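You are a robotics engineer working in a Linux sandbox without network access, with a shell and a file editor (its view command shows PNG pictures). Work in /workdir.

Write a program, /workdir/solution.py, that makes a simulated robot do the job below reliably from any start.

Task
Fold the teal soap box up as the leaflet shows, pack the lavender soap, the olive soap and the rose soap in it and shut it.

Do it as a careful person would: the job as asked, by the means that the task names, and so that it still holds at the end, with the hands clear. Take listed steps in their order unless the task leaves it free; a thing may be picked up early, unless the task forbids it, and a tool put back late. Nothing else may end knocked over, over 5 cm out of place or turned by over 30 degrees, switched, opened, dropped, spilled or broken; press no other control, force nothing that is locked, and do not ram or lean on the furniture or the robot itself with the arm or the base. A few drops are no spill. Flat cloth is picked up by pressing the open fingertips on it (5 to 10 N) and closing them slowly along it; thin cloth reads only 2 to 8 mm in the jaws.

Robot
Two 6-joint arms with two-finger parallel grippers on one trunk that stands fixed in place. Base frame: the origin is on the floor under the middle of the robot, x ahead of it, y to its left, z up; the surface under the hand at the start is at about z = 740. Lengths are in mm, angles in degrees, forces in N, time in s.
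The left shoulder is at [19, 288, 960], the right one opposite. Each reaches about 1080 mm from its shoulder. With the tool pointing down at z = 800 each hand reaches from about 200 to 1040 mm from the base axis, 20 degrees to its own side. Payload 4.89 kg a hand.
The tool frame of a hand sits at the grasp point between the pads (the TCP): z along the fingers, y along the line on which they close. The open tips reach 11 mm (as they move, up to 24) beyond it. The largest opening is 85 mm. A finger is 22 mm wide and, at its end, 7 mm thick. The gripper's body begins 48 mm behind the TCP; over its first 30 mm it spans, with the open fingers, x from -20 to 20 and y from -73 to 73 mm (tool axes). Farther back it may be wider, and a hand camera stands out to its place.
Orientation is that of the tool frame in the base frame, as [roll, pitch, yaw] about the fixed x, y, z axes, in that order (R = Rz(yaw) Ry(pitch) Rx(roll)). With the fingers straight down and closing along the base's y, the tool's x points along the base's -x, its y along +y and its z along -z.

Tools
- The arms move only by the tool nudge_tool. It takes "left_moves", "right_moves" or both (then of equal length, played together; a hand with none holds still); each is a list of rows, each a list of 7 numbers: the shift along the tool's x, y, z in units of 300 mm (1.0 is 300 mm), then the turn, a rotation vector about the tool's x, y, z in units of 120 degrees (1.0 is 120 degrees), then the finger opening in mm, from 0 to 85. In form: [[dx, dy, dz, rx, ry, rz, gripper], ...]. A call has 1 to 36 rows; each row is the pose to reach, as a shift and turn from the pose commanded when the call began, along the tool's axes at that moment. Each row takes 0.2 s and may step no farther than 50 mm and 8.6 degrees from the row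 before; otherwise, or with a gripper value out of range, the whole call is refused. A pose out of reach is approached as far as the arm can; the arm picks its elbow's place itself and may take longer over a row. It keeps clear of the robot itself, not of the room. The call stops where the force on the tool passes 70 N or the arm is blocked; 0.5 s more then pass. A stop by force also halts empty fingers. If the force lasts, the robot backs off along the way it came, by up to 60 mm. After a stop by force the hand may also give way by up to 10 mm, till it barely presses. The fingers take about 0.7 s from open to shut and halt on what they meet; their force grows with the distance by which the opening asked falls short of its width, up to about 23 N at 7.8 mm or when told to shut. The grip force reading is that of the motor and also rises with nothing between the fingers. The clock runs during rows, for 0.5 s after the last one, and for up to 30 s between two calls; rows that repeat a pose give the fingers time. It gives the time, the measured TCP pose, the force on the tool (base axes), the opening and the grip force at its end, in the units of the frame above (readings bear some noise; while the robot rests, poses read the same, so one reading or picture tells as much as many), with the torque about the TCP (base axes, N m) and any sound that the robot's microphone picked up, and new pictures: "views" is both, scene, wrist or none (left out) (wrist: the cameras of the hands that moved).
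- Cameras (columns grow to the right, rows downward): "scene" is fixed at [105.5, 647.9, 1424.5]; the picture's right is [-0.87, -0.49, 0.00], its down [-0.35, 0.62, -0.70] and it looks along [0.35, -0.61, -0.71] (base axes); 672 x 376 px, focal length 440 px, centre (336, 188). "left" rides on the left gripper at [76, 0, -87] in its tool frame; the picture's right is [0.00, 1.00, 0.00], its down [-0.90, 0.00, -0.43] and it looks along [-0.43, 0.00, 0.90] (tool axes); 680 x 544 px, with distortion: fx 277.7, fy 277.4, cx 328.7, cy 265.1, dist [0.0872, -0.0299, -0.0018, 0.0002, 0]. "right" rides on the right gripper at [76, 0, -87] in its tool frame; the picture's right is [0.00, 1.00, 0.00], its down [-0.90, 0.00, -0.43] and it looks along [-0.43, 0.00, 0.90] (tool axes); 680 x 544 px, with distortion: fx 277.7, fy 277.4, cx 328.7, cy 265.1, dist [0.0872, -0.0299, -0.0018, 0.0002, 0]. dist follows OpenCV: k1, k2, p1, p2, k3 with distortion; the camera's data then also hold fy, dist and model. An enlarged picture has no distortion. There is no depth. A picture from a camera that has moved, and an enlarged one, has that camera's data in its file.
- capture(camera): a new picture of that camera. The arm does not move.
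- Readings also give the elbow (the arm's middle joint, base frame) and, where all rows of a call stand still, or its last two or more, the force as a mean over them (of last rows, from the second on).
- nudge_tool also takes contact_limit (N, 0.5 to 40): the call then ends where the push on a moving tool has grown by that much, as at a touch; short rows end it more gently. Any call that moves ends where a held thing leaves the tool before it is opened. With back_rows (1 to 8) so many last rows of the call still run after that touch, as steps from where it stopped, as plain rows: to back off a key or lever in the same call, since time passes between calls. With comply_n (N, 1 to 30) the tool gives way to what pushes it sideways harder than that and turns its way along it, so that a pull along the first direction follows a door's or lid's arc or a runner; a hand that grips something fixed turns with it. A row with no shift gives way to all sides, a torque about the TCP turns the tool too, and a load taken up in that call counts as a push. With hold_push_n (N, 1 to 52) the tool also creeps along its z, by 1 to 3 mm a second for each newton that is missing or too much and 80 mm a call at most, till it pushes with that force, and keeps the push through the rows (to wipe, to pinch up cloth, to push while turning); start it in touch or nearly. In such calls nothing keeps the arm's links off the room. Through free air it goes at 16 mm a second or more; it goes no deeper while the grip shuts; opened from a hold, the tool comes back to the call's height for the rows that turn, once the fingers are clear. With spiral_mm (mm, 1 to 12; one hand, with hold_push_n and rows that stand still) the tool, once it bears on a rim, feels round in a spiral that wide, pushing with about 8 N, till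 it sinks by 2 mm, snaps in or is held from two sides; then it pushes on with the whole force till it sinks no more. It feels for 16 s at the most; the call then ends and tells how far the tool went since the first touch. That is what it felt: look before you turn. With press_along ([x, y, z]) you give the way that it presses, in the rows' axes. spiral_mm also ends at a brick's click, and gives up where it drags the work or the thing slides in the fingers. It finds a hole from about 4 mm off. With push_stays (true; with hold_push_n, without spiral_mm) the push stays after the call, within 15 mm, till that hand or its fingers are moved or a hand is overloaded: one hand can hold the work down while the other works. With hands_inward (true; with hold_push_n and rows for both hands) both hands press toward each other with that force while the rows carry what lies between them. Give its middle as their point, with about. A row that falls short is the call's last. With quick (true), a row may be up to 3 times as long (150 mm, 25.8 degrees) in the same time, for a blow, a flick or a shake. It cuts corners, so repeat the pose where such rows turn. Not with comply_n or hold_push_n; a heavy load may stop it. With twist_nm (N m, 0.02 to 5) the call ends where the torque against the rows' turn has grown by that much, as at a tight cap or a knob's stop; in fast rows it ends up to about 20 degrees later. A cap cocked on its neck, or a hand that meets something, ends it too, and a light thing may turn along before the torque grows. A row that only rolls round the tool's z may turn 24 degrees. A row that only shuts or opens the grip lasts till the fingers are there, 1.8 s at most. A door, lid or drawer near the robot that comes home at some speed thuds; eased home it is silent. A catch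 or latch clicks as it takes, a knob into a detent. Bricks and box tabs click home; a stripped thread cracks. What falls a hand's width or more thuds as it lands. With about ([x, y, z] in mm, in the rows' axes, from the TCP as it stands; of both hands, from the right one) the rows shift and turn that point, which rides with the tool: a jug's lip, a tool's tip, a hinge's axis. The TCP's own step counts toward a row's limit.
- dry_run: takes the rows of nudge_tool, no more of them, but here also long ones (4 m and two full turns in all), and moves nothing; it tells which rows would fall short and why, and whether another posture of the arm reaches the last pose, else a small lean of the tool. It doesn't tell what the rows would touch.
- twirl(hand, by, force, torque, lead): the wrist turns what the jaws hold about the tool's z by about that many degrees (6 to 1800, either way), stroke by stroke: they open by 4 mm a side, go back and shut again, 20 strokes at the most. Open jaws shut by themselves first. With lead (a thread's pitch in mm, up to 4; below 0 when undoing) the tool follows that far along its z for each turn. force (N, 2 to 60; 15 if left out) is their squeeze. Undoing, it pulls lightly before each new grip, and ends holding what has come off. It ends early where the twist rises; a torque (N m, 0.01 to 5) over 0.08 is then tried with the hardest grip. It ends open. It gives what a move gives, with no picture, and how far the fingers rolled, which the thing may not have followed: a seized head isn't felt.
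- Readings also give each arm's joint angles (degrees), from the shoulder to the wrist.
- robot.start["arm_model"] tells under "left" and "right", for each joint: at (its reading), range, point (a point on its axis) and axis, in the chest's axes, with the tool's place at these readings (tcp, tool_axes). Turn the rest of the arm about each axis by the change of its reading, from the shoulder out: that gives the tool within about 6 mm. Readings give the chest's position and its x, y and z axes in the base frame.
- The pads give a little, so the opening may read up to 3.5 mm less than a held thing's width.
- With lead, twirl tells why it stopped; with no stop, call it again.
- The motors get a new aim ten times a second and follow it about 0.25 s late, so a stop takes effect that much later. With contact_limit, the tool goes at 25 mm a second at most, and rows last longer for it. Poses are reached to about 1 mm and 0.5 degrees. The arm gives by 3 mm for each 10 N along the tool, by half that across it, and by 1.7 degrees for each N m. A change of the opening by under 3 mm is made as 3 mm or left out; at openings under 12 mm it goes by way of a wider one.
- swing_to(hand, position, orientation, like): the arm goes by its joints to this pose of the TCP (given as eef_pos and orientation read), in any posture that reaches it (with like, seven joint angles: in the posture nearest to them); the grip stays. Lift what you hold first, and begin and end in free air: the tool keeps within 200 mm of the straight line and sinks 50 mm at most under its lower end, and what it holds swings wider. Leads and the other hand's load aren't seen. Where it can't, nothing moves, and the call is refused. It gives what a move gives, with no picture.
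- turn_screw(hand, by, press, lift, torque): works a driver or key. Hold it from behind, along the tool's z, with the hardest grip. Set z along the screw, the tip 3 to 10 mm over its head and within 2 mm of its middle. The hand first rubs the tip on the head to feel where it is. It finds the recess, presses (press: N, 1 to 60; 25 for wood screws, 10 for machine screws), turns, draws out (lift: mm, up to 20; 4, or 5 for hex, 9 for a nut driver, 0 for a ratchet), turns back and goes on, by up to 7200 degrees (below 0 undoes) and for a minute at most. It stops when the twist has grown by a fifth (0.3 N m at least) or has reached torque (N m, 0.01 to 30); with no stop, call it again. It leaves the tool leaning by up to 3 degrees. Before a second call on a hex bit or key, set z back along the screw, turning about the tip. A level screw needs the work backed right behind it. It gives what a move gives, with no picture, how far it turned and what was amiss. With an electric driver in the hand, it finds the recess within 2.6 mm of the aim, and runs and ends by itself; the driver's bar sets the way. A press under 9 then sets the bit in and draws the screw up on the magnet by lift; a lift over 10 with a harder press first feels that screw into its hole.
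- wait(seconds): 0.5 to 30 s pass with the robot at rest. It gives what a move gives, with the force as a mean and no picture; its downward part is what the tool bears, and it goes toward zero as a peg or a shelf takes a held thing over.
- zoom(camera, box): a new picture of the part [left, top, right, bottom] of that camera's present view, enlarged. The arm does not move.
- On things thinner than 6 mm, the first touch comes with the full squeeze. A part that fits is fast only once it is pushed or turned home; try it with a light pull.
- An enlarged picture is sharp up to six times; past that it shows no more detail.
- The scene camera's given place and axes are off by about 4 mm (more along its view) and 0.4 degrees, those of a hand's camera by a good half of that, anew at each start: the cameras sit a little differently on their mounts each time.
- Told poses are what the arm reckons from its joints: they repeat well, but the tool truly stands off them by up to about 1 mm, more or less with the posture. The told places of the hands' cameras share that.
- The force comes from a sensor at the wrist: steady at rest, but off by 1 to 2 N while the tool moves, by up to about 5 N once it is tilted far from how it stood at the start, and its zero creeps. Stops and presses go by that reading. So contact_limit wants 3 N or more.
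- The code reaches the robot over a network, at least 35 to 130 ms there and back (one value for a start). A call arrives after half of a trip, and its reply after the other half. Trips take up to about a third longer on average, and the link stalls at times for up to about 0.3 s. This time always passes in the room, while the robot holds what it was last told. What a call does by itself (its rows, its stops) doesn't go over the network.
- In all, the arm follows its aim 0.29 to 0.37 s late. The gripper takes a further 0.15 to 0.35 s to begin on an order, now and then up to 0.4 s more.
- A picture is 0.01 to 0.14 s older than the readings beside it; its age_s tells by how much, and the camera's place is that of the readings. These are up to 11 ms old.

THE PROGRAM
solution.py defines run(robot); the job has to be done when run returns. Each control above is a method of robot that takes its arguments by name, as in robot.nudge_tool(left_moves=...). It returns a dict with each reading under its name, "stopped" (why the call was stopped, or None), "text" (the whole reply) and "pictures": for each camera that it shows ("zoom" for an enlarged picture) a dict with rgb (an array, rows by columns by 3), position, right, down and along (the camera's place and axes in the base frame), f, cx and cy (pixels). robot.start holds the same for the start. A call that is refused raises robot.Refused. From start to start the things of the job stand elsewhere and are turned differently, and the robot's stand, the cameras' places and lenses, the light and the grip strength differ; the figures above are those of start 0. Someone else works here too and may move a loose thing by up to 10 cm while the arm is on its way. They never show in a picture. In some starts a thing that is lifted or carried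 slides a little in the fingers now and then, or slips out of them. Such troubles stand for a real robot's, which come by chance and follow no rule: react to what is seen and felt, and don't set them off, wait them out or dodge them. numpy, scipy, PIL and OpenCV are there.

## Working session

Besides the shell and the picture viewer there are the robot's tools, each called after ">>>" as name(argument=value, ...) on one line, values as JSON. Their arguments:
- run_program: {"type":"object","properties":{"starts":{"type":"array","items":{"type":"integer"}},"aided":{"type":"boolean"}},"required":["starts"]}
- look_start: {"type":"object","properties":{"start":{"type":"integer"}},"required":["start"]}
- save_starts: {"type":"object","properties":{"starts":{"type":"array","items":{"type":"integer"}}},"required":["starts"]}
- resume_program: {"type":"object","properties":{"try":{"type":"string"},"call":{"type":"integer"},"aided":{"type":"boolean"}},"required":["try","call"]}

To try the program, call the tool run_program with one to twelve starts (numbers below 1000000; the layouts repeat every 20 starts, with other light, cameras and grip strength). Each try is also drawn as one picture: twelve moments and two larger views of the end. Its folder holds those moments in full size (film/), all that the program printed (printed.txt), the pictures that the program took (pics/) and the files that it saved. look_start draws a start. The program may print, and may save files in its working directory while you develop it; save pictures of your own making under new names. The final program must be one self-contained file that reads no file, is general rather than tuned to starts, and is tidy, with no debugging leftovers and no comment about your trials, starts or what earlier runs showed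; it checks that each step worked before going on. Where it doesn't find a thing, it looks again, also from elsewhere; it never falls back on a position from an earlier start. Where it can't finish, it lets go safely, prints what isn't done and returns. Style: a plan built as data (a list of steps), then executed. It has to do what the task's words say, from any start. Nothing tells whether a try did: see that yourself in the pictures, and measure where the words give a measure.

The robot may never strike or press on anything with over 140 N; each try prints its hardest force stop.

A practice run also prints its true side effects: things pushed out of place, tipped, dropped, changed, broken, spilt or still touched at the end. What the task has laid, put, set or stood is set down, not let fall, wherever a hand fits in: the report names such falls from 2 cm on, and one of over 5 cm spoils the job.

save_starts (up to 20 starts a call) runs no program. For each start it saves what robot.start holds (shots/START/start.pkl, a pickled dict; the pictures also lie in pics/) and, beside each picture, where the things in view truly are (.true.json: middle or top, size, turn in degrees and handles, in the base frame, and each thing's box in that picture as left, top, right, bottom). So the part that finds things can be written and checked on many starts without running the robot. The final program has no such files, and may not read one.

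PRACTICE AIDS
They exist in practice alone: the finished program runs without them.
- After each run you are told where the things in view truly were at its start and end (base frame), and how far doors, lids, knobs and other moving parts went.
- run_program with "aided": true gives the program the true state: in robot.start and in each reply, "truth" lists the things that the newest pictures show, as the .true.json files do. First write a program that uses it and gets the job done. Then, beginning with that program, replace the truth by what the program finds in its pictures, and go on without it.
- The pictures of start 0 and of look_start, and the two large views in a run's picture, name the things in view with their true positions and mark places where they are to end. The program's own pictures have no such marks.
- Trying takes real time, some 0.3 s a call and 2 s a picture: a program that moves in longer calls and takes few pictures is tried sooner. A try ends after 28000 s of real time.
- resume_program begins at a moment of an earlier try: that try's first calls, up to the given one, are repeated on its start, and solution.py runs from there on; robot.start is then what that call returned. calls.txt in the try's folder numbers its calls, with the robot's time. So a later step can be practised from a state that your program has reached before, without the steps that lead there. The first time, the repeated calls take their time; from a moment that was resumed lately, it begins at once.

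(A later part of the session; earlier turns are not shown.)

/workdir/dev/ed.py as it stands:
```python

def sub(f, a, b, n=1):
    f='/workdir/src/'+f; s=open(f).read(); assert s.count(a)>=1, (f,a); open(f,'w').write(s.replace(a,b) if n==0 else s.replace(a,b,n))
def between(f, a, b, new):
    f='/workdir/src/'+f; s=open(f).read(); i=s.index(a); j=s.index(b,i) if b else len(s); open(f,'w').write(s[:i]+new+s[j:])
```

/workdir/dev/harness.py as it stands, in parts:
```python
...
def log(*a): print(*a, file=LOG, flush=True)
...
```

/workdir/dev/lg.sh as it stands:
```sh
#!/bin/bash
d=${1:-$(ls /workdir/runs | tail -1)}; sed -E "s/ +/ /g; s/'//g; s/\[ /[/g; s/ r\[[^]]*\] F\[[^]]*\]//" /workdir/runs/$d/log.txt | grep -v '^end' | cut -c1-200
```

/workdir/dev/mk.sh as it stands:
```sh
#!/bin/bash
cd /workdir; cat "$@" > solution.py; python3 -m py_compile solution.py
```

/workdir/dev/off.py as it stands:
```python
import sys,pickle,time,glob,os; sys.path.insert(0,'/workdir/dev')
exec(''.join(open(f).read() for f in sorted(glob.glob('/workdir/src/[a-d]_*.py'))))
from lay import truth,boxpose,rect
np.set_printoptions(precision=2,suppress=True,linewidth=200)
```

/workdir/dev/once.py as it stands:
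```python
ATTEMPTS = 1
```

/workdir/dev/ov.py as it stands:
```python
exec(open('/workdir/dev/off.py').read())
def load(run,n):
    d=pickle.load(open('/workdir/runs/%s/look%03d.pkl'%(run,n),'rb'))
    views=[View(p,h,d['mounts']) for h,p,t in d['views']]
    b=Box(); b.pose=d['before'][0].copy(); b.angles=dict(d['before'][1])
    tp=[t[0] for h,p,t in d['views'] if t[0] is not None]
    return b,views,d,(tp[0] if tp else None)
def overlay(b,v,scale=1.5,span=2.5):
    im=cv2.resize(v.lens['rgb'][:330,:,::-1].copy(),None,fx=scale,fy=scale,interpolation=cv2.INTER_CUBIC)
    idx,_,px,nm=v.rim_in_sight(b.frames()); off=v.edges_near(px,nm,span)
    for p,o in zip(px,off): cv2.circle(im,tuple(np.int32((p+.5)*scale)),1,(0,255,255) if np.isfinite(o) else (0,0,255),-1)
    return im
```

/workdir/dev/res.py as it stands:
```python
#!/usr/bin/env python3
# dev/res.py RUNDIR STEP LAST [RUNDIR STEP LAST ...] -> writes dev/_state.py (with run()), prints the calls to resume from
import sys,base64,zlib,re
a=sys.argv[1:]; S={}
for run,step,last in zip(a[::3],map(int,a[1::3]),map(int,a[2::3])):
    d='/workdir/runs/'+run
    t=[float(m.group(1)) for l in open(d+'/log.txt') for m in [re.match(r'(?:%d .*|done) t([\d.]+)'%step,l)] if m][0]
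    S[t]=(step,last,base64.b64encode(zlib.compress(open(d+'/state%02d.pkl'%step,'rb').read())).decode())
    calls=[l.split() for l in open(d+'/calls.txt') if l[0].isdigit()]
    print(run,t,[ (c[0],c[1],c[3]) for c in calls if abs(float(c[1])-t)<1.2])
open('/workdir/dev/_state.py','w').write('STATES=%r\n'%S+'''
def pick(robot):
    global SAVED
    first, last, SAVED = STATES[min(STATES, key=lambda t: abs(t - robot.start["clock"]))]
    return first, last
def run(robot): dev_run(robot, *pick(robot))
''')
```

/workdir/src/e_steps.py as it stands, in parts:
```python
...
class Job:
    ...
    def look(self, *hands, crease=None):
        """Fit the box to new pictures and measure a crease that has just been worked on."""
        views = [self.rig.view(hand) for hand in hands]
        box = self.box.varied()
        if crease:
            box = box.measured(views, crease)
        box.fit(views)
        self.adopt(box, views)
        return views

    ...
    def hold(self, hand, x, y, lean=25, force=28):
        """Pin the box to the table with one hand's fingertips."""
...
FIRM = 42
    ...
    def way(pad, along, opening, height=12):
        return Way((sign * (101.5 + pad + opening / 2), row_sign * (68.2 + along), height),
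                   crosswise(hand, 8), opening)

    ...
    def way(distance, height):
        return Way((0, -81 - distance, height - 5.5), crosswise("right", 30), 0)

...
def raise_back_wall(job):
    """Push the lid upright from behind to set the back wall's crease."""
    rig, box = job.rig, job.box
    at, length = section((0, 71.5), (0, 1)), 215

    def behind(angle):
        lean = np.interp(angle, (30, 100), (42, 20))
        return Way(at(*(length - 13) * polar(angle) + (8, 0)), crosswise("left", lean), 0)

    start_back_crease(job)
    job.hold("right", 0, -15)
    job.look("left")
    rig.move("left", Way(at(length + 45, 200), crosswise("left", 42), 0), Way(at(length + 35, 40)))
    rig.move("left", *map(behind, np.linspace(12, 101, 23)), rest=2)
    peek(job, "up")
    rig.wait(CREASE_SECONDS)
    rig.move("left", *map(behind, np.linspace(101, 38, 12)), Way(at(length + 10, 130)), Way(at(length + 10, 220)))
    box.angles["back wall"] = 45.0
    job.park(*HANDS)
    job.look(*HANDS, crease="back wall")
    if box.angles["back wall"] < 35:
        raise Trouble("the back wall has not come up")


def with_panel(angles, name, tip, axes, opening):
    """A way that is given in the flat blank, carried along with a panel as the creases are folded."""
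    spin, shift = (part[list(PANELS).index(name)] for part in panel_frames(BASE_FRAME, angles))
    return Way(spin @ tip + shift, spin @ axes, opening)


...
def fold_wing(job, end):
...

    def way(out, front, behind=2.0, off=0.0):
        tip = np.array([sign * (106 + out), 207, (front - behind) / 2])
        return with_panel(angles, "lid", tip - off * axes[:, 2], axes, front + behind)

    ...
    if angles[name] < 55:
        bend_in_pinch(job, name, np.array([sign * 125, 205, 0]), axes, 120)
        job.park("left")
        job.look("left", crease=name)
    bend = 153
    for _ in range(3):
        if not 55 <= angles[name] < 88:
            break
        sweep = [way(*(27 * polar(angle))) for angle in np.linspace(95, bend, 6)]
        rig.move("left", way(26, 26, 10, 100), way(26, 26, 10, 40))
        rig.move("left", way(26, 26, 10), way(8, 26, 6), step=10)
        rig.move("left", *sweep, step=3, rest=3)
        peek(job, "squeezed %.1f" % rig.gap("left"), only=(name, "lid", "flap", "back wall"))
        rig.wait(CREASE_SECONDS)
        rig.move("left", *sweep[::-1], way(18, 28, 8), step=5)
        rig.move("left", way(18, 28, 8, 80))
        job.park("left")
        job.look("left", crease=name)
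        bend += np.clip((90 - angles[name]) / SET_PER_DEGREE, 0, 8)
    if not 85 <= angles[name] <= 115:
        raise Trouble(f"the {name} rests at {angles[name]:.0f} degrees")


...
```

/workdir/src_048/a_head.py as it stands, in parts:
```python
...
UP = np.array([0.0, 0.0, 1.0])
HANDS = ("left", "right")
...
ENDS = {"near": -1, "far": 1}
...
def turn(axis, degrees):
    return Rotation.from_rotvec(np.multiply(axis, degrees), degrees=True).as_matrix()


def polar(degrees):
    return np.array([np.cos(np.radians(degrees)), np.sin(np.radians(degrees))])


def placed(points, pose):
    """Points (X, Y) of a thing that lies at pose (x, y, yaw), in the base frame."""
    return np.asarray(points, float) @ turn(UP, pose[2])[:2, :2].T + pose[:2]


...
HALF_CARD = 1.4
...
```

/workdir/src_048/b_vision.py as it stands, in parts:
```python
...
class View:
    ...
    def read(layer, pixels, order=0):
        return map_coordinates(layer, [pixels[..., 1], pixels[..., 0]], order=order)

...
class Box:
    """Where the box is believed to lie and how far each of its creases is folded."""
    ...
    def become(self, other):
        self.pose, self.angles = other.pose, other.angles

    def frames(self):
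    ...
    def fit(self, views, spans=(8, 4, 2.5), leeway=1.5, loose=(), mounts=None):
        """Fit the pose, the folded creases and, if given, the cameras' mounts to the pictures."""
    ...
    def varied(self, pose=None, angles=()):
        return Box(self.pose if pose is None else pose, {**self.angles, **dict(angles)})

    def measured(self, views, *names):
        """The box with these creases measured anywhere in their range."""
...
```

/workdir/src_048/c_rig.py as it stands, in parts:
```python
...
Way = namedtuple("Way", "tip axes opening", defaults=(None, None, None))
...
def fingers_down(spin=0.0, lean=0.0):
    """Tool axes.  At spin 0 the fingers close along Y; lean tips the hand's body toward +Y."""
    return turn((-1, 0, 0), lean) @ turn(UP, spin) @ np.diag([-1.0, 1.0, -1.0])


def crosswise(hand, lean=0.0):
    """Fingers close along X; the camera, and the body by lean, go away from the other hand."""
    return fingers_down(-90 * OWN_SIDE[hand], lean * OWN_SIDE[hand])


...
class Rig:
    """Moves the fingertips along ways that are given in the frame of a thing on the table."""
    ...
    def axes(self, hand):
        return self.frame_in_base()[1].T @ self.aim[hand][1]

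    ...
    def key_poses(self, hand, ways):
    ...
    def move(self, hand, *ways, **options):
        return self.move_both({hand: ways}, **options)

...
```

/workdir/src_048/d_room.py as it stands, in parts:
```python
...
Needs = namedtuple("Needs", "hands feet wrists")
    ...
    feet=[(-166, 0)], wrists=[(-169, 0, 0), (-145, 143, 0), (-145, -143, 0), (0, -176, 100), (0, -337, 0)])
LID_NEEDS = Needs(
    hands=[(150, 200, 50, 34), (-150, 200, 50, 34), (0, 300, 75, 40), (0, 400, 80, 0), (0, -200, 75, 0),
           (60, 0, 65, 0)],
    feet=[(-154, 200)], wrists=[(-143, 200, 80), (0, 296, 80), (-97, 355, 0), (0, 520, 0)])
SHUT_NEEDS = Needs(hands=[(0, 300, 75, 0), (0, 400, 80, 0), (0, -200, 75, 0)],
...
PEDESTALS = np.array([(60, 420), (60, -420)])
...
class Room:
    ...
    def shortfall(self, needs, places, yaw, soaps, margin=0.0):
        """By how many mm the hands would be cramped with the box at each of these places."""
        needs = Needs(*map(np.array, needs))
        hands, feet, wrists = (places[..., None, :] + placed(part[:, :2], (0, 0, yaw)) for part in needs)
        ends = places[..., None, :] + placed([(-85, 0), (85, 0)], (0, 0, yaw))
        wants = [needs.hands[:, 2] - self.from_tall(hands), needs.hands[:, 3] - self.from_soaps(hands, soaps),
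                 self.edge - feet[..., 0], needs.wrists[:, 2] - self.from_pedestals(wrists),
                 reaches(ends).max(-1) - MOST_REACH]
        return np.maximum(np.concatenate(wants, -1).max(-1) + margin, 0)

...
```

>>> resume_program(try="047_start41", call=184, aided=true)

```text
start 41: the program ran to its end; ended at 592 s after 50 calls; force stops 0; side effects: wr gift box is still touched; picture: runs/051_start41/film.png
truly, at the start (base frame, mm): teal soap box middle [602.0, 139.0, 741.0], turned -2.0 degrees; lavender soap middle [445.0, -235.0, 749.0], turned -113.0 degrees; teal soap box inside top [602.0, 141.0, 743.0], turned -2.0 degrees; olive soap middle [505.0, -77.0, 749.0], turned 75.0 degrees; rose soap middle [629.0, -114.0, 749.0], turned 95.0 degrees; teal soap box right lid wing middle [723.0, 321.0, 741.0], turned to 0.0 degrees (shut 90.0, open 0.0); teal soap box lid middle [609.0, 322.0, 741.0], turned to -0.0 degrees (shut 90.0, open 0.0); teal soap box lid flap middle [612.0, 407.0, 741.0], turned to 0.0 degrees (shut 90.0, open 0.0); teal soap box right back ear middle [729.0, 228.0, 741.0], turned to 0.0 degrees (shut 90.0, open 0.0); teal soap box back wall middle [605.0, 234.0, 741.0], turned to -0.0 degrees (shut 90.0, open 0.0); teal soap box left lid wing middle [495.0, 329.0, 741.0], turned to 0.0 degrees (shut 90.0, open 0.0); box leaflet middle [906.0, 167.0, 873.0], turned -87.0 degrees; teal soap box right side middle [726.0, 135.0, 741.0], turned to 0.0 degrees (shut 90.0, open 0.0); teal soap box left back ear middle [482.0, 237.0, 741.0], turned to 0.0 degrees (shut 90.0, open 0.0); teal soap box inner wall middle [597.0, -6.0, 741.0], turned to 0.0 degrees (shut 90.0, open 0.0); teal soap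 box left side middle [478.0, 144.0, 741.0], turned to 0.0 degrees (shut 90.0, open 0.0)
truly, at the end (base frame, mm): teal soap box middle [595.0, 163.0, 741.0], turned -2.0 degrees; lavender soap middle [445.0, -235.0, 749.0], turned -113.0 degrees; teal soap box inside top [595.0, 165.0, 743.0], turned -2.0 degrees; olive soap middle [505.0, -77.0, 749.0], turned 75.0 degrees; rose soap middle [629.0, -114.0, 749.0], turned 95.0 degrees; teal soap box inner wall middle [593.0, 98.0, 765.0], turned to 91.4 degrees (shut 90.0, open 0.0); teal soap box wall top middle [593.0, 94.0, 787.0], turned to 87.7 degrees (shut 90.0, open 0.0); teal soap box front wall middle [593.0, 91.0, 764.0], turned to 89.3 degrees (shut 90.0, open 0.0); teal soap box left side middle [494.0, 166.0, 764.0], turned to 90.0 degrees (shut 90.0, open 0.0); teal soap box right side middle [697.0, 160.0, 764.0], turned to 89.1 degrees (shut 90.0, open 0.0); teal soap box back wall middle [597.0, 251.0, 757.0], turned to 43.8 degrees (shut 90.0, open 0.0); teal soap box left back ear middle [521.0, 232.0, 764.0], turned to 92.2 degrees (shut 90.0, open 0.0); teal soap box right back ear middle [673.0, 229.0, 764.0], turned to 90.8 degrees (shut 90.0, open 0.0); teal soap box lid flap middle [601.0, 375.0, 878.0], turned to 1.3 degrees (shut 90.0, open 0.0); teal soap box lid middle [599.0, 315.0, 819.0], turned to 0.2 degrees (shut 90.0, open 0.0); teal soap box right lid wing middle [702.0, 303.0, 832.0], turned to 70.4 degrees (shut 90.0, open 0.0)
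truly, parts that move: teal soap box right lid wing turns from 90 (shut) to 0 (open) degrees: 0 at the start, -0.3 to 119.6 on the way, 70.4 at the end; teal soap box lid turns from 90 (shut) to 0 (open) degrees: -0 at the start, -0.3 to 14.5 on the way, 0.2 at the end; teal soap box lid flap turns from 90 (shut) to 0 (open) degrees: 0 at the start, 0 to 1.4 on the way, 1.3 at the end; teal soap box right back ear turns from 90 (shut) to 0 (open) degrees: 0 at the start, 0 to 91.6 on the way, 90.8 at the end; teal soap box back wall turns from 90 (shut) to 0 (open) degrees: -0 at the start, -0 to 90.6 on the way, 43.8 at the end; teal soap box left lid wing turns from 90 (shut) to 0 (open) degrees: 0 at the start, 0 to 0 on the way, 0 at the end; teal soap box right side turns from 90 (shut) to 0 (open) degrees: 0 at the start, 0 to 89.1 on the way, 89.1 at the end; teal soap box left back ear turns from 90 (shut) to 0 (open) degrees: 0 at the start, 0 to 93 on the way, 92.2 at the end
fold the far wing in: the far wing rests at 0 degrees
```

```bash
cd /workdir && dev/lg.sh
```

```text
12 raise_back_wall t462.9
 grip 3.2 l[-0.8 99. 9.4] F[-3.1 -4.1 22.7] {lid: 0.2, flap: 0.0, bw: -0.0} [594. 162.]
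 tipped [1.7 -3.8 -0.1] [-3.3 -3.9 22.7]
 down [-0.6 0.7 1.1]
 L3 0.95 bw=21/20.3 
 up l[0.3 40.1 197.6] F[0. 1. 0.4] {lid: 14.5, flap: 1.4, bw: 90.6} [594. 162.]
 L6 0.93 e[1. 2.1 0.3] bw=46/45.1 
13 fold_wing t548.9
 grip 2.9 l[125.2 163.4 98. ] F[1.6 -1.7 2.1] {fw: -0.3, lid: None, flap: 1.4, bw: 45.3} [595. 163.]
 bent 3.2 l[83.6 146.2 114.3] F[2.8 -0.7 2.1] {fw: 119.5, lid: 3.2, flap: 1.4, bw: 43.6} [595. 163.]
 L8 0.93 fw=71/70.4 
TROUBLE the far wing rests at 0 degrees
```

```bash
cd /workdir && python3 - <<'E'
exec(open('dev/ed.py').read())
sub('b_vision.py','''        self.pose, self.angles = other.pose, other.angles
''','''        self.pose = other.pose
        self.angles.update(other.angles)
''')
E
dev/res.py 051_start41 13 15; dev/mk.sh src/*.py dev/harness.py dev/_state.py dev/once.py
```

```text
051_start41 548.9 [('215', '548.9', 'nudge_tool'), ('216', '549.0', 'capture'), ('217', '549.1', 'capture')]
```

```bash
cd /workdir && dev/res.py 047_start41 12 20; dev/mk.sh src/*.py dev/harness.py dev/_state.py dev/once.py
```

```text
047_start41 462.7 [('182', '462.7', 'nudge_tool'), ('183', '462.8', 'capture'), ('184', '462.9', 'capture')]
```

>>> resume_program(try="047_start41", call=184, aided=true)

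```text
start 41: the program ran to its end; ended at 1003 s after 220 calls; force stops 0; side effects: none; picture: runs/052_start41/film.png
truly, at the start (base frame, mm): teal soap box middle [602.0, 139.0, 741.0], turned -2.0 degrees; lavender soap middle [445.0, -235.0, 749.0], turned -113.0 degrees; teal soap box inside top [602.0, 141.0, 743.0], turned -2.0 degrees; olive soap middle [505.0, -77.0, 749.0], turned 75.0 degrees; rose soap middle [629.0, -114.0, 749.0], turned 95.0 degrees; teal soap box right lid wing middle [723.0, 321.0, 741.0], turned to 0.0 degrees (shut 90.0, open 0.0); teal soap box lid middle [609.0, 322.0, 741.0], turned to -0.0 degrees (shut 90.0, open 0.0); teal soap box lid flap middle [612.0, 407.0, 741.0], turned to 0.0 degrees (shut 90.0, open 0.0); teal soap box right back ear middle [729.0, 228.0, 741.0], turned to 0.0 degrees (shut 90.0, open 0.0); teal soap box back wall middle [605.0, 234.0, 741.0], turned to -0.0 degrees (shut 90.0, open 0.0); teal soap box left lid wing middle [495.0, 329.0, 741.0], turned to 0.0 degrees (shut 90.0, open 0.0); box leaflet middle [906.0, 167.0, 873.0], turned -87.0 degrees; teal soap box right side middle [726.0, 135.0, 741.0], turned to 0.0 degrees (shut 90.0, open 0.0); teal soap box left back ear middle [482.0, 237.0, 741.0], turned to 0.0 degrees (shut 90.0, open 0.0); teal soap box inner wall middle [597.0, -6.0, 741.0], turned to 0.0 degrees (shut 90.0, open 0.0); teal soap box left side middle [478.0, 144.0, 741.0], turned to 0.0 degrees (shut 90.0, open 0.0)
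truly, at the end (base frame, mm): teal soap box wall top middle [599.0, 94.0, 787.0], turned to 89.3 degrees (shut 90.0, open 0.0); teal soap box front wall middle [599.0, 91.0, 764.0], turned to 89.3 degrees (shut 90.0, open 0.0); teal soap box lid flap middle [599.0, 103.0, 767.0], turned to 86.2 degrees (shut 90.0, open 0.0); teal soap box inner wall middle [599.0, 98.0, 765.0], turned to 89.8 degrees (shut 90.0, open 0.0); teal soap box lid middle [596.0, 170.0, 786.0], turned to 93.4 degrees (shut 90.0, open 0.0); teal soap box right lid wing middle [693.0, 171.0, 769.0], turned to 90.5 degrees (shut 90.0, open 0.0); teal soap box left lid wing middle [499.0, 163.0, 769.0], turned to 87.6 degrees (shut 90.0, open 0.0); teal soap box right side middle [698.0, 167.0, 764.0], turned to 89.2 degrees (shut 90.0, open 0.0); teal soap box left side middle [495.0, 159.0, 764.0], turned to 89.9 degrees (shut 90.0, open 0.0); teal soap box back wall middle [593.0, 236.0, 764.0], turned to 87.2 degrees (shut 90.0, open 0.0); box leaflet middle [906.0, 167.0, 873.0], turned -87.0 degrees
truly, parts that move: teal soap box right lid wing turns from 90 (shut) to 0 (open) degrees: 0 at the start, -0.2 to 153.3 on the way, 90.5 at the end; teal soap box lid turns from 90 (shut) to 0 (open) degrees: -0 at the start, -0.6 to 93.4 on the way, 93.4 at the end; teal soap box lid flap turns from 90 (shut) to 0 (open) degrees: 0 at the start, 0 to 105 on the way, 86.2 at the end; teal soap box right back ear turns from 90 (shut) to 0 (open) degrees: 0 at the start, 0 to 91.6 on the way, 89.4 at the end; teal soap box back wall turns from 90 (shut) to 0 (open) degrees: -0 at the start, -0 to 90.6 on the way, 87.2 at the end; teal soap box left lid wing turns from 90 (shut) to 0 (open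) degrees: 0 at the start, -0.3 to 150.1 on the way, 87.6 at the end; teal soap box right side turns from 90 (shut) to 0 (open) degrees: 0 at the start, 0 to 89.2 on the way, 89.2 at the end; teal soap box left back ear turns from 90 (shut) to 0 (open) degrees: 0 at the start, 0 to 93 on the way, 89.6 at the end
```

```bash
cd /workdir && dev/lg.sh | tail -n +8
```

```text
13 fold_wing t548.3
 L7 0.92 e[1. 2.1 -0.1] 
 grip 2.9 l[125.2 163.2 98.2] F[1.4 -1.8 2.2] {fw: -0.2, lid: None, flap: 1.4, bw: 45.2} [595. 163.]
 bent 3.2 l[83.3 145.6 115. ] F[0.4 -2.1 -0.7] {fw: 118.7, lid: 2.5, flap: 1.4, bw: 44.0} [596. 163.]
 L8 0.94 e[0.1 1.9 0.2] fw=71/70.0 
 squeezed 15.1 l[84.2 165. 101.6] F[8.5 -0.2 3. ] {fw: 129.9, lid: 0.4, flap: 1.4, bw: 45.5} [593. 164.]
 L9 0.86 fw=86/77.2 
 squeezed 12.5 l[82.1 162. 102.2] F[5.5 -2.3 0.9] {fw: 153.2, lid: -0.3, flap: 1.4, bw: 46.9} [592. 164.]
 L10 0.88 fw=92/90.8 
14 fold_wing t650.1
 grip 2.9 l[-125. 164.6 97.5] F[3.2 -3.1 0.9] {nw: -0.3, lid: 0.2, flap: 1.3, bw: 45.6} [592. 164.]
 bent 3.2 l[-83.4 147.3 114. ] F[1.6 -0.9 1. ] {nw: 119.0, lid: 0.9, flap: 1.3, bw: 44.9} [592. 164.]
 L12 0.93 e[-0. 1.9 -0.2] nw=72/0.0 
 squeezed 14.5 l[-82.1 161.6 103.2] F[0.3 -2.9 0.3] {nw: 150.1, lid: -0.6, flap: 1.3, bw: 46.6} [595. 164.]
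 L13 0.89 nw=89/0.0 
15 crease_flap t721.1
 grip 2.9 l[20.2 206.3 138.1] F[1.4 -2.7 1.1] {flap: 0.6, lid: -0.4, bw: None} [595. 164.]
 bent 3.2 l[20.4 203.9 120.9] F[0.3 -1.9 -2.3] {flap: 88.7, lid: 1.7, bw: 35.9} [596. 164.]
 L16 0.88 e[0.1 2.1 0. ] flap=49/51.4 
16 pack t768.6
 L18 0.93 e[0.1 2. 0. ] 
 soap [-394.9 110.2 -25.2]
 grip [444.9 -234.8 67.1] [0. 0. 2.] 68.0 -1.00 [539.1 164.2 92.3]
 held 67.9 [0.7 -1.1 0. ]
 carried 67.9 [1. -1.1 -1. ] [538.9 164.2 71.5] None
 down 4.417969322298063
 soap [-0.4 -2.3 -0. ]
17 pack t811.5
 soap [-239.8 100.7 -18.6]
 grip [505.1 -76.8 73.7] [0. 0. 2.] 68.0 -1.00 [596.1 166.8 92.3]
 held 67.9 [0.6 -0.6 -0.6]
 carried 67.9 [0.7 -1.2 -1. ] [595.9 167.7 70.8] None
 down 4.617940715593022
 soap [1.1 0. 1.9]
18 pack t853.4
 soap [-281.9 35.7 2.8]
 grip [628.5 -114. 95.1] [0. 0. 2.] 68.0 -1.00 [652.9 169.1 92.3]
 held 67.9 [0.3 -0.9 -0.2]
 carried 67.9 [0.6 -0.9 -1.2] [652.6 169.6 71.3] None
 down 5.81796932229804
 soap [1.1 -0.6 0.9]
19 check_soaps t894.7
 soap [0.9 -2.6 0.6]
 soap [0.7 -0.5 0.6]
 soap [1.2 -0.8 0.7]
20 shut t923.8
 45 l[-1.3 24. 97. ] F[2.4 -0.6 2.7] {lid: 42.9, flap: 51.4, bw: 90.6} [596. 164.]
 27 l[-0.6 13.8 80.9] F[2.9 -1.2 3.9] {lid: 60.3, flap: 51.4, bw: 90.6} [596. 163.]
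 tuck l[-0.9 15.6 83.3] F[-0.6 3.7 11. ] {lid: 57.0, flap: 96.7, bw: 90.6} [596. 163.]
 19 l[-0.8 11. 74.7] F[1.7 0. 8.1] {lid: 67.6, flap: 105.0, bw: 90.5} [596. 163.]
 11 l[-1. 10. 67.4] F[0.5 1. 9.8] {lid: 76.1, flap: 104.3, bw: 89.7} [596. 163.]
 off l[-1.2 9.3 66.2] F[3. -0. 5.6] {lid: 77.6, flap: 96.3, bw: 89.9} [596. 163.]
 0 l[-0.9 7.9 55.8] F[2.3 -1.2 4.2] {lid: 89.1, flap: 90.8, bw: 89.8} [596. 163.]
 pressed l[-0.1 292. 230.7] F[1. -0. 0.7] {lid: 93.3, flap: 86.2, bw: 87.2} [596. 163.]
 L49 0.89 lid=90/93.4 
done t1002.5
```

```bash
cd /workdir; python3 - <<'E'
exec(open('dev/ov.py').read())
ims=[]
for n in (9,13):
    b,views,d,tp=load('052_start41',n)
    name=d['crease']
    m=b.measured(views,name); m.fit(views)
    print(n,b.pose,m.pose,tp,name,m.angles[name],m.angles['back wall'],m.angles['lid'])
    ims.append(overlay(m,views[0],scale=2.4)[280:760,480:1120])
cv2.imwrite('/tmp/a.png',np.hstack(ims))
E
```

```text
9 [596.14 164.91  -1.5 ] [593.76 165.41   1.75] [593.   164.     1.72] far wing 86.35430736532712 46.49305023570115 0.0
13 [593.   165.88   3.26] [595.31 165.7    2.11] [595.   164.     2.29] near wing 88.68923570874811 45.818004602388704 0.0
```

View /tmp/a.png

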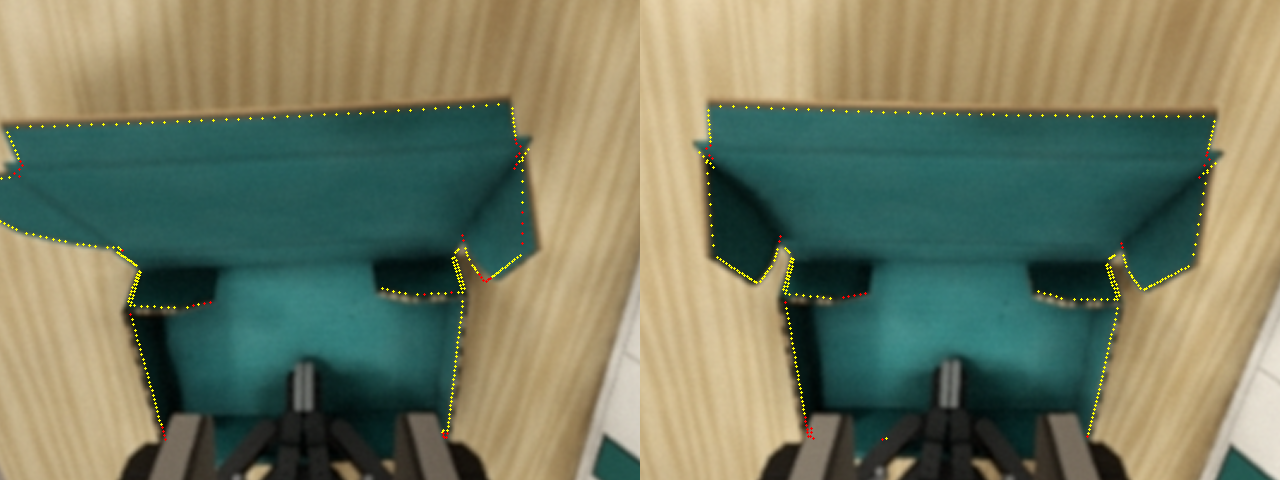

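```bash
cd /workdir && python3 - <<'E'
exec(open('dev/ed.py').read())
sub('e_steps.py','''        box = self.box.varied()
        if crease:
            box = box.measured(views, crease)
        box.fit(views)
''','''        box = self.box.measured(views, crease) if crease else self.box.varied()
        box.fit(views)
        if crease and np.abs(box.pose - self.box.pose).max() > 1.2:
            box = box.measured(views, crease)
''')
sub('e_steps.py','''    job.hold("right", 0, -15)
    job.look("left")
    if angles[name] < 55:''','''    job.hold("right", 0, -15, force=FIRM)
    job.look("left")
    if angles[name] < 55:''')
sub('e_steps.py','''        sweep = [way(*(27 * polar(angle))) for angle in np.linspace(95, bend, 6)]''','''        sweep = [way(*(26 * polar(angle)), np.interp(angle, (118, 145), (9, 2))) for angle in np.linspace(95, bend, 6)]''')
sub('e_steps.py','''way(8, 26, 6), step=10)''','''way(8, 26, 10), step=10)''')
sub('e_steps.py','''way(18, 28, 8), step=5)
        rig.move("left", way(18, 28, 8, 80))''','''way(18, 26, 10), step=5)
        rig.move("left", way(18, 26, 10, 80))''')
sub('e_steps.py','def way(out, front, behind=2.0, off=0.0):','def way(out, front, behind, off=0.0):')
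E
cat > dev/dry.py <<'E'
def run(robot):
    rig = Rig(robot); A = dict(Box().angles); A["back wall"] = 45.0
    def pinch(name, tip, axes, a, off=0, sink=0):
        return with_panel({**A, name: a, "back wall": 45 - sink}, name, np.array(tip, float) - off * axes[:, 2], axes, 20)
    look = Way((0, 200, 280), crosswise("left", 15), 0); hold = Way((0, -15, 7), crosswise("right", 25), 0)
    front = Way((0, -61, 55), crosswise("right", 40), 0); rl = Way((0, -160, 230), crosswise("right", 15), 0)
    hinge = np.array([0, 71.5, HALF_CARD])
    def tipw(a, rise=0):
        t = turn((-1, 0, 0), a); return Way(hinge + t @ ((-101.5, 0, 27 + rise) - hinge), t @ crosswise("right", 35), 20)
    T = {}
    for end, s in ENDS.items():
        ax = turn(UP, -22 * s) @ fingers_down(0, 90); n = end + " wing"
        T[end] = ([look] + [pinch(n, (s * 125, 205, 0), ax, a, o) for a, o in ((0, 100), (0, 0), (40, 0), (80, 0), (120, 0), (70, 80))] + [look], [rl, hold])
    T["flap"] = ([look] + [pinch("flap", (20, 264, 0), fingers_down(0, 90), a, o, k) for a, o, k in ((0, 100, 0), (0, 0, 0), (50, 0, 0), (90, 0, 8), (52, 80, 0))] + [look], [rl, front])
    T["tip"] = ([look, Way((0, 100, 10), crosswise("left", 42), 0)], [rl, tipw(0, 80), tipw(0), tipw(25), tipw(50)])
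    T["push"] = ([look, Way((0, 331, 200), crosswise("left", 42), 0), Way((0, 321, 40)), Way((0, 40, 198), crosswise("left", 20))], [rl, hold])
    why = {}
    def test(name, pose):
        rig.frame = np.array(pose, float); moves = {}; n = max(map(len, T[name]))
        for hand, ways in zip(HANDS, T[name]):
            here, facing = rig.aim[hand]; poses = rig.key_poses(hand, ways + ways[-1:] * (n - len(ways)))
            moves[hand + "_moves"] = [[*((t - here) @ facing / 300).tolist(), *(Rotation.from_matrix(facing.T @ a).as_rotvec(degrees=True) / 120).tolist(), 85.0] for t, a, o in poses]
        try: text = robot.dry_run(**moves)["text"]
        except robot.Refused as e: text = "REFUSED row 9 " + str(e)
        rows = re.findall(r"rows? (\d+)", text)
        why.setdefault((name, rows[0] if rows else "."), (pose, text[:330]))
        return rows[0] if rows else "."
    for yaw in (0,):
        for x in (620, 580, 540, 500, 460, 420):
            log(yaw, x, *[name + " " + "".join(test(name, (x, y, yaw)) for y in (-120, -60, 0, 60, 120, 180, 240, 300, 360)) for name in T])
    for k, v in why.items(): log(k, v)
E
dev/mk.sh src/*.py dev/harness.py dev/dry.py
python3 - <<'E'
import json,glob
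seen={}
for s in range(20):
    for f in glob.glob('/workdir/shots/%d/**/*.true.json'%s,recursive=True):
        d=json.load(open(f)); d=d if isinstance(d,list) else d.get('things',d)
        for t in d:
            if 'soap' not in t['name']: seen.setdefault(t['name'],{})[s]=t
for n,v in seen.items(): print(n,len(v),{k:x for k,x in list(v.values())[0].items() if k in('size','centre')})
E
```

```text
box leaflet 14 {'centre': [796.0, 81.0, 873.0], 'size': [420.0, 193.0, 265.0]}
```

>>> run_program(starts=[10], aided=true)

```text
start 10: the program ran to its end; ended at 21 s after 270 calls; force stops 0; side effects: none; picture: runs/053_start10/film.png
truly, at the start (base frame, mm): teal soap box middle [445.0, -35.0, 741.0], turned 0.0 degrees; lavender soap middle [360.0, -290.0, 749.0], turned 50.0 degrees; teal soap box inside top [445.0, -33.0, 743.0], turned 0.0 degrees; olive soap middle [611.0, -320.0, 749.0], turned 108.0 degrees; rose soap middle [611.0, -222.0, 749.0], turned -158.0 degrees; teal soap box right back ear middle [570.0, 58.0, 741.0], turned to 0.0 degrees (shut 90.0, open 0.0); box leaflet middle [745.0, 173.0, 873.0], turned -97.0 degrees; teal soap box right lid wing middle [561.0, 151.0, 741.0], turned to 0.0 degrees (shut 90.0, open 0.0); teal soap box right side middle [570.0, -36.0, 741.0], turned to 0.0 degrees (shut 90.0, open 0.0); teal soap box back wall middle [446.0, 60.0, 741.0], turned to -0.0 degrees (shut 90.0, open 0.0); teal soap box lid middle [447.0, 149.0, 741.0], turned to -0.0 degrees (shut 90.0, open 0.0); teal soap box lid flap middle [448.0, 233.0, 741.0], turned to 0.0 degrees (shut 90.0, open 0.0); teal soap box right front ear middle [569.0, -132.0, 741.0], turned to -0.0 degrees (shut 90.0, open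 0.0); teal soap box front wall middle [445.0, -129.0, 741.0], turned to -0.0 degrees (shut 90.0, open 0.0); teal soap box left back ear middle [322.0, 60.0, 741.0], turned to 0.0 degrees (shut 90.0, open 0.0); teal soap box left lid wing middle [333.0, 152.0, 741.0], turned to 0.0 degrees (shut 90.0, open 0.0)
truly, at the end (base frame, mm): teal soap box middle [445.0, -35.0, 741.0], turned 0.0 degrees; lavender soap middle [360.0, -290.0, 749.0], turned 50.0 degrees; teal soap box inside top [445.0, -33.0, 743.0], turned 0.0 degrees; olive soap middle [611.0, -320.0, 749.0], turned 108.0 degrees; rose soap middle [611.0, -222.0, 749.0], turned -158.0 degrees; teal soap box right back ear middle [570.0, 58.0, 741.0], turned to 0.0 degrees (shut 90.0, open 0.0); box leaflet middle [745.0, 173.0, 873.0], turned -97.0 degrees; teal soap box right lid wing middle [561.0, 151.0, 741.0], turned to 0.0 degrees (shut 90.0, open 0.0); teal soap box right side middle [570.0, -36.0, 741.0], turned to 0.0 degrees (shut 90.0, open 0.0); teal soap box back wall middle [446.0, 60.0, 741.0], turned to -0.0 degrees (shut 90.0, open 0.0); teal soap box lid middle [447.0, 149.0, 741.0], turned to -0.0 degrees (shut 90.0, open 0.0); teal soap box lid flap middle [448.0, 233.0, 741.0], turned to 0.0 degrees (shut 90.0, open 0.0); teal soap box right front ear middle [569.0, -132.0, 741.0], turned to -0.0 degrees (shut 90.0, open 0.0); teal soap box front wall middle [445.0, -129.0, 741.0], turned to -0.0 degrees (shut 90.0, open 0.0); teal soap box left back ear middle [322.0, 60.0, 741.0], turned to 0.0 degrees (shut 90.0, open 0.0); teal soap box left lid wing middle [333.0, 152.0, 741.0], turned to 0.0 degrees (shut 90.0, open 0.0)
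truly, parts that move: teal soap box right back ear turns from 90 (shut) to 0 (open) degrees: 0 at the start, 0 to 0 on the way, 0 at the end; teal soap box right lid wing turns from 90 (shut) to 0 (open) degrees: 0 at the start, 0 to 0 on the way, 0 at the end; teal soap box right side turns from 90 (shut) to 0 (open) degrees: 0 at the start, 0 to 0 on the way, 0 at the end; teal soap box back wall turns from 90 (shut) to 0 (open) degrees: -0 at the start, -0 to -0 on the way, -0 at the end; teal soap box lid turns from 90 (shut) to 0 (open) degrees: -0 at the start, -0 to -0 on the way, -0 at the end; teal soap box lid flap turns from 90 (shut) to 0 (open) degrees: 0 at the start, 0 to 0 on the way, 0 at the end; teal soap box right front ear turns from 90 (shut) to 0 (open) degrees: -0 at the start, -0 to -0 on the way, -0 at the end; teal soap box front wall turns from 90 (shut) to 0 (open) degrees: -0 at the start, -0 to -0 on the way, -0 at the end
```

```bash
cd /workdir && cut -c1-330 runs/$(ls runs | tail -1)/log.txt | head -22
```

```text
0 620 near ......... far ........2 flap ......... tip .......55 push .........
0 580 near ......... far ......... flap ......... tip .......55 push .........
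0 540 near .2222.... far ......... flap ......... tip ........5 push .........
0 500 near 222222... far ......... flap ......... tip ........5 push .........
0 460 near 2222223.. far ......... flap ......... tip ........5 push .........
0 420 near 22222222. far ......... flap ......... tip ........5 push .........
('near', '.') ((620, -120, 0), 'every row is in reach')
('far', '.') ((620, -120, 0), 'every row is in reach')
('far', '2') ((620, 360, 0), 'left hand would fall short: row 2 (row 2: joint 3 at its end (1 is at the shoulder); short by 14.0 mm and 6.0 degrees; another posture of the arm reaches the last pose)')
('flap', '.') ((620, -120, 0), 'every row is in reach')
('tip', '.') ((620, -120, 0), 'every row is in reach')
('tip', '5') ((620, 300, 0), 'right hand would fall short: row 5 (row 5: joint 3 at its end (1 is at the shoulder); short by 13.0 mm and 7.0 degrees; no clear posture reaches the last pose from here; it does with the tool turned by [21.0, -20.0, 5.0] degrees about the base axes)')
('push', '.') ((620, -120, 0), 'every row is in reach')
('near', '2') ((540, -60, 0), "left hand would fall short: row 2, 3, 4 (row 2: the arm would meet the robot's body; short by 10.0 mm and 5.0 degrees; another posture of the arm reaches the last pose)")
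('near', '3') ((460, 240, 0), "left hand would fall short: row 3, 4, 5, 6, 7, 8 (row 3: the arm would meet the robot's body; short by 94.0 mm and 1.0 degrees; another posture of the arm reaches the last pose)")
```

```bash
cd /workdir && python3 - <<'E'
s=open('dev/dry.py').read()
s=s.replace('''        ax = turn(UP, -22 * s)''','''        ax = turn(UP, -15 * s)''')
s=s.replace('''(s * 125, 205, 0), ax, a, o) for a, o in ((0, 100), (0, 0), (40, 0), (80, 0), (120, 0), (70, 80))]''','''(s * 128, 208, 0), ax, a, o) for a, o in ((0, 50), (0, 0), (40, 0), (80, 0), (115, 0), (67, 50))]''')
s=s.replace('''    why = {}''','''    w = T["near"][0]; w.insert(1, Way(w[1].tip + 70 * UP, w[1].axes, 20))
    T = {"near": T["near"]}
    why = {}''')
s=s[:s.index('    for yaw in (0,)')]+'''    for x in (520, 500, 480, 460, 440, 420):
        log(x, *["%d " % yaw + "".join(test("near", (x, y, yaw)) for y in range(-120, 330, 40)) for yaw in (10, 0, -15)])
    for k, v in why.items(): log(k, v)
'''
open('dev/dry.py','w').write(s)
E
dev/mk.sh src/*.py dev/harness.py dev/dry.py; cat dev/rooms.py
```

```text
exec(open('/workdir/dev/off.py').read())
def room_for(s):
    T=truth(s); b=Box(boxpose(T)); 
    soaps={n:np.array([*t['centre'][:2],t['yaw']]) for n,t in T.items() if n.endswith('soap') and not n.startswith('teal')}
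    for f in sorted(glob.glob('/workdir/runs/0[3-9]*_start*/state01.pkl'))[::-1]:
        if int(f.split('start')[1].split('/')[0])%20==s:
            st=pickle.load(open(f,'rb'))
            if st[0].get('room'):
                r=Room.__new__(Room); r.edge,r.distances=st[0]['room'][0],st[0]['room'][1].astype(np.float32); return r,b,st[1],'run'
    r=Room.__new__(Room); r.edge=min(box_rim(b,b.pose)[:,0].min()+40,345); free=np.ones((len(MAP_X),len(MAP_Y)),np.uint8)
    if 'box leaflet' in T: free[paint(free.shape,[to_cells(rect(T['box leaflet']))])>0]=0
    else: free[MAP_X>b.pose[0]+270]=0
    r.distances=cv2.distanceTransform(free,cv2.DIST_L2,5)*CELL; return r,b,soaps,'guess'
if __name__=='__main__':
  for s in range(20):
    r,b,soaps,src=room_for(s); S=list(soaps.values()); out=[]
    cr=lambda n,p:r.shortfall(n,p[:2],p[2],S)
    end=min(('far','near'),key=lambda e:cr(SIDE_NEEDS[e],b.pose)); b.angles.update({end+' side':87,end+' front ear':-14,end+' back ear':-14})
    t=time.time(); out.append('%s %d'%(end,cr(SIDE_NEEDS[end],b.pose)))
    for stages in ((TRAY_NEEDS,LID_NEEDS),(LID_NEEDS,)):
        aw=lambda p:sum(r.shortfall(n,p[:2],p[2],S,6)*w for n,w in zip(stages,(1,.2)))+.3*max(abs(p[2])-9,0); k=0
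        for _ in range(4):
            g=r.best_place(b,stages,S,np.arange(-33,34,3.))
            if aw(b.pose)<=aw(g)+1: break
            b.pose=g; k+=1
        out.append('%dx %s short %d'%(k,b.pose.round(),cr(stages[0],b.pose)))
        b.angles.update({n:89. for n in b.angles if 'side' in n or 'ear' in n or n in('front wall','wall top','inner wall')})
    print(s,src,int(r.edge),' | '.join(out),'shut %d'%cr(SHUT_NEEDS,b.pose),'%.0fs'%(time.time()-t))
```

>>> run_program(starts=[13], aided=true)

```text
start 13: the program ran to its end; ended at 20 s after 216 calls; force stops 0; side effects: none; picture: runs/054_start13/film.png
truly, at the start (base frame, mm): teal soap box middle [361.0, 157.0, 741.0], turned -19.0 degrees; lavender soap middle [344.0, -122.0, 749.0], turned 81.0 degrees; teal soap box inside top [361.0, 159.0, 743.0], turned -19.0 degrees; olive soap middle [328.0, -266.0, 749.0], turned -106.0 degrees; rose soap middle [539.0, -142.0, 749.0], turned 172.0 degrees; box leaflet middle [724.0, 51.0, 873.0], turned -88.0 degrees; teal soap box right lid wing middle [530.0, 295.0, 741.0], turned to 0.0 degrees (shut 90.0, open 0.0); teal soap box right back ear middle [509.0, 204.0, 741.0], turned to 0.0 degrees (shut 90.0, open 0.0); teal soap box right side middle [478.0, 116.0, 741.0], turned to 0.0 degrees (shut 90.0, open 0.0); teal soap box lid middle [422.0, 330.0, 741.0], turned to 0.0 degrees (shut 90.0, open 0.0); teal soap box back wall middle [392.0, 246.0, 741.0], turned to -0.0 degrees (shut 90.0, open 0.0); teal soap box lid flap middle [450.0, 410.0, 741.0], turned to 0.0 degrees (shut 90.0, open 0.0); teal soap box right front ear middle [446.0, 25.0, 741.0], turned to -0.0 degrees (shut 90.0, open 0.0); teal soap box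 left lid wing middle [316.0, 371.0, 741.0], turned to 0.0 degrees (shut 90.0, open 0.0)
truly, at the end (base frame, mm): teal soap box middle [361.0, 157.0, 741.0], turned -19.0 degrees; lavender soap middle [344.0, -122.0, 749.0], turned 81.0 degrees; teal soap box inside top [361.0, 159.0, 743.0], turned -19.0 degrees; olive soap middle [328.0, -266.0, 749.0], turned -106.0 degrees; rose soap middle [539.0, -142.0, 749.0], turned 172.0 degrees; box leaflet middle [724.0, 51.0, 873.0], turned -88.0 degrees; teal soap box right lid wing middle [530.0, 295.0, 741.0], turned to 0.0 degrees (shut 90.0, open 0.0); teal soap box right back ear middle [509.0, 204.0, 741.0], turned to 0.0 degrees (shut 90.0, open 0.0); teal soap box right side middle [478.0, 116.0, 741.0], turned to 0.0 degrees (shut 90.0, open 0.0); teal soap box lid middle [422.0, 330.0, 741.0], turned to 0.0 degrees (shut 90.0, open 0.0); teal soap box back wall middle [392.0, 246.0, 741.0], turned to -0.0 degrees (shut 90.0, open 0.0); teal soap box lid flap middle [450.0, 410.0, 741.0], turned to 0.0 degrees (shut 90.0, open 0.0); teal soap box right front ear middle [446.0, 25.0, 741.0], turned to -0.0 degrees (shut 90.0, open 0.0); teal soap box left lid wing middle [316.0, 371.0, 741.0], turned to 0.0 degrees (shut 90.0, open 0.0)
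truly, parts that move: teal soap box right lid wing turns from 90 (shut) to 0 (open) degrees: 0 at the start, 0 to 0 on the way, 0 at the end; teal soap box right back ear turns from 90 (shut) to 0 (open) degrees: 0 at the start, 0 to 0 on the way, 0 at the end; teal soap box right side turns from 90 (shut) to 0 (open) degrees: 0 at the start, 0 to 0 on the way, 0 at the end; teal soap box lid turns from 90 (shut) to 0 (open) degrees: 0 at the start, 0 to 0 on the way, 0 at the end; teal soap box back wall turns from 90 (shut) to 0 (open) degrees: -0 at the start, -0 to -0 on the way, -0 at the end; teal soap box lid flap turns from 90 (shut) to 0 (open) degrees: 0 at the start, 0 to 0 on the way, 0 at the end; teal soap box right front ear turns from 90 (shut) to 0 (open) degrees: -0 at the start, -0 to -0 on the way, -0 at the end; teal soap box left lid wing turns from 90 (shut) to 0 (open) degrees: 0 at the start, 0 to 0 on the way, 0 at the end
```

```bash
cd /workdir && cut -c1-230 runs/$(ls runs | tail -1)/log.txt | head -14
```

```text
520 10 .333322223.. 0 ...34....... -15 ............
500 10 33222222223. 0 .333433..... -15 ............
480 10 322222222235 0 333322235... -15 ............
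460 10 322222222223 0 3332222235.. -15 ............
440 10 222222222222 0 33322222235. -15 ............
420 10 222222222222 0 22222222223. -15 ............
('near', '.') ((520, -120, 10), 'every row is in reach')
('near', '3') ((520, -80, 10), "left hand would fall short: row 3, 4, 5 (row 3: the arm would meet the robot's body; short by 50.0 mm and 0.0 degrees; another posture of the arm reaches the last pose)")
('near', '2') ((520, 80, 10), "left hand would fall short: row 2, 3, 4, 5, 6, 7 (row 2: the arm would meet the robot's body; short by 11.0 mm and 6.0 degrees; another posture of the arm reaches the last pose)")
('near', '4') ((520, 40, 0), "left hand would fall short: row 4, 5 (row 4: the arm would meet the robot's body; short by 30.0 mm and 0.0 degrees; another posture of the arm reaches the last pose)")
('near', '5') ((480, 320, 10), "left hand would fall short: row 5, 6, 7, 8, 9 (row 5: the arm would meet the robot's body; short by 18.0 mm and 30.0 degrees; another posture of the arm reaches the last pose)")
```

```bash
cd /workdir; python3 - <<'E'
from PIL import Image,ImageDraw
import glob
im=Image.new('RGB',(4*300,5*168))
for s in range(20):
    f=glob.glob('/workdir/shots/%d/**/*scene.png'%s,recursive=True)[0]
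    t=Image.open(f).convert('RGB').resize((300,168)); ImageDraw.Draw(t).text((3,3),str(s),fill='red'); im.paste(t,(s%4*300,s//4*168))
im.save('/tmp/a.png')
E
```

```text
(no output)
```

View /tmp/a.png

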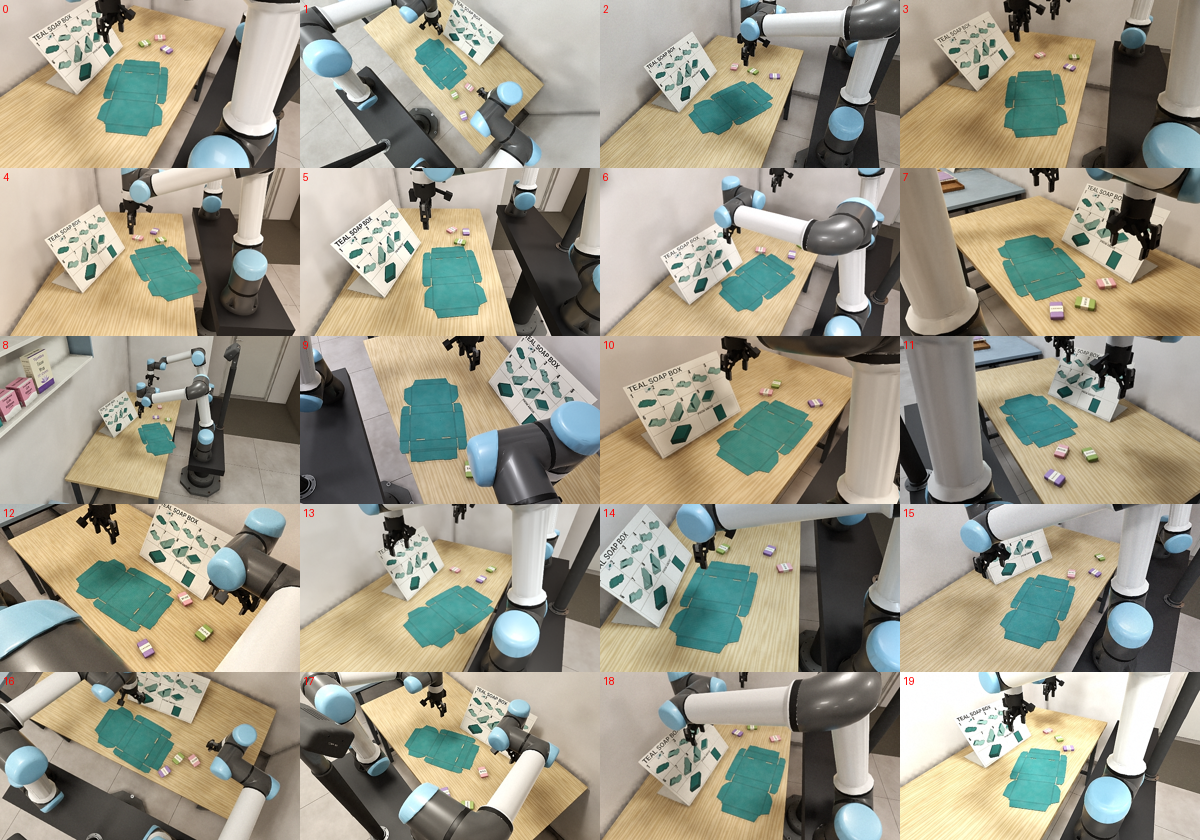

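```bash
cd /workdir && python3 - <<'E'
exec(open('dev/off.py').read())
D=[]
for l in open('runs/054_start13/log.txt').read().split('\n')[:6]:
    p=l.split(); x=int(p[0])
    for yaw,row in zip(p[1::2],p[2::2]):
        D+=[(x,y,int(yaw),c=='.') for y,c in zip(range(-120,330,40),row)]
D=np.array(D,float); res=[]
for px in range(-260,200,20):
    for py in range(300,620,10):
        r=np.array([np.linalg.norm(placed((px,py),d[:3])-PEDESTALS[0]) for d in D]); ok=D[:,3]>0
        R=r[~ok].max(); res.append(((r[ok]<R).sum(),px,py,round(R)))
print(sorted(res)[:8])
E
python3 - <<'E'
exec(open('/workdir/dev/ed.py').read())
between('d_room.py','LID_NEEDS = Needs(','SHUT_NEEDS','''LID_NEEDS = Needs(
    hands=[(110, 170, 40, 0), (120, 250, 50, 0), (110, 360, 60, 0), (0, 400, 80, 0), (0, -200, 75, 0), (60, 0, 65, 0)],
    feet=[(-100, 0), (-100, 120)], wrists=[(-100, 400, 125), (0, 520, 0), (-100, -175, 0)])
''')
sub('d_room.py','placed([(-85, 0), (85, 0)], (0, 0, yaw))','placed([(-85, 0), (85, 0), (-100, 100)], (0, 0, yaw))')
E
```

```text
[(np.int64(1), 0, 400, 460), (np.int64(1), 20, 400, 480), (np.int64(2), -40, 390, 422), (np.int64(2), -20, 390, 441), (np.int64(2), 20, 410, 483), (np.int64(2), 40, 410, 501), (np.int64(2), 60, 410, 521), (np.int64(2), 60, 420, 522)]
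```

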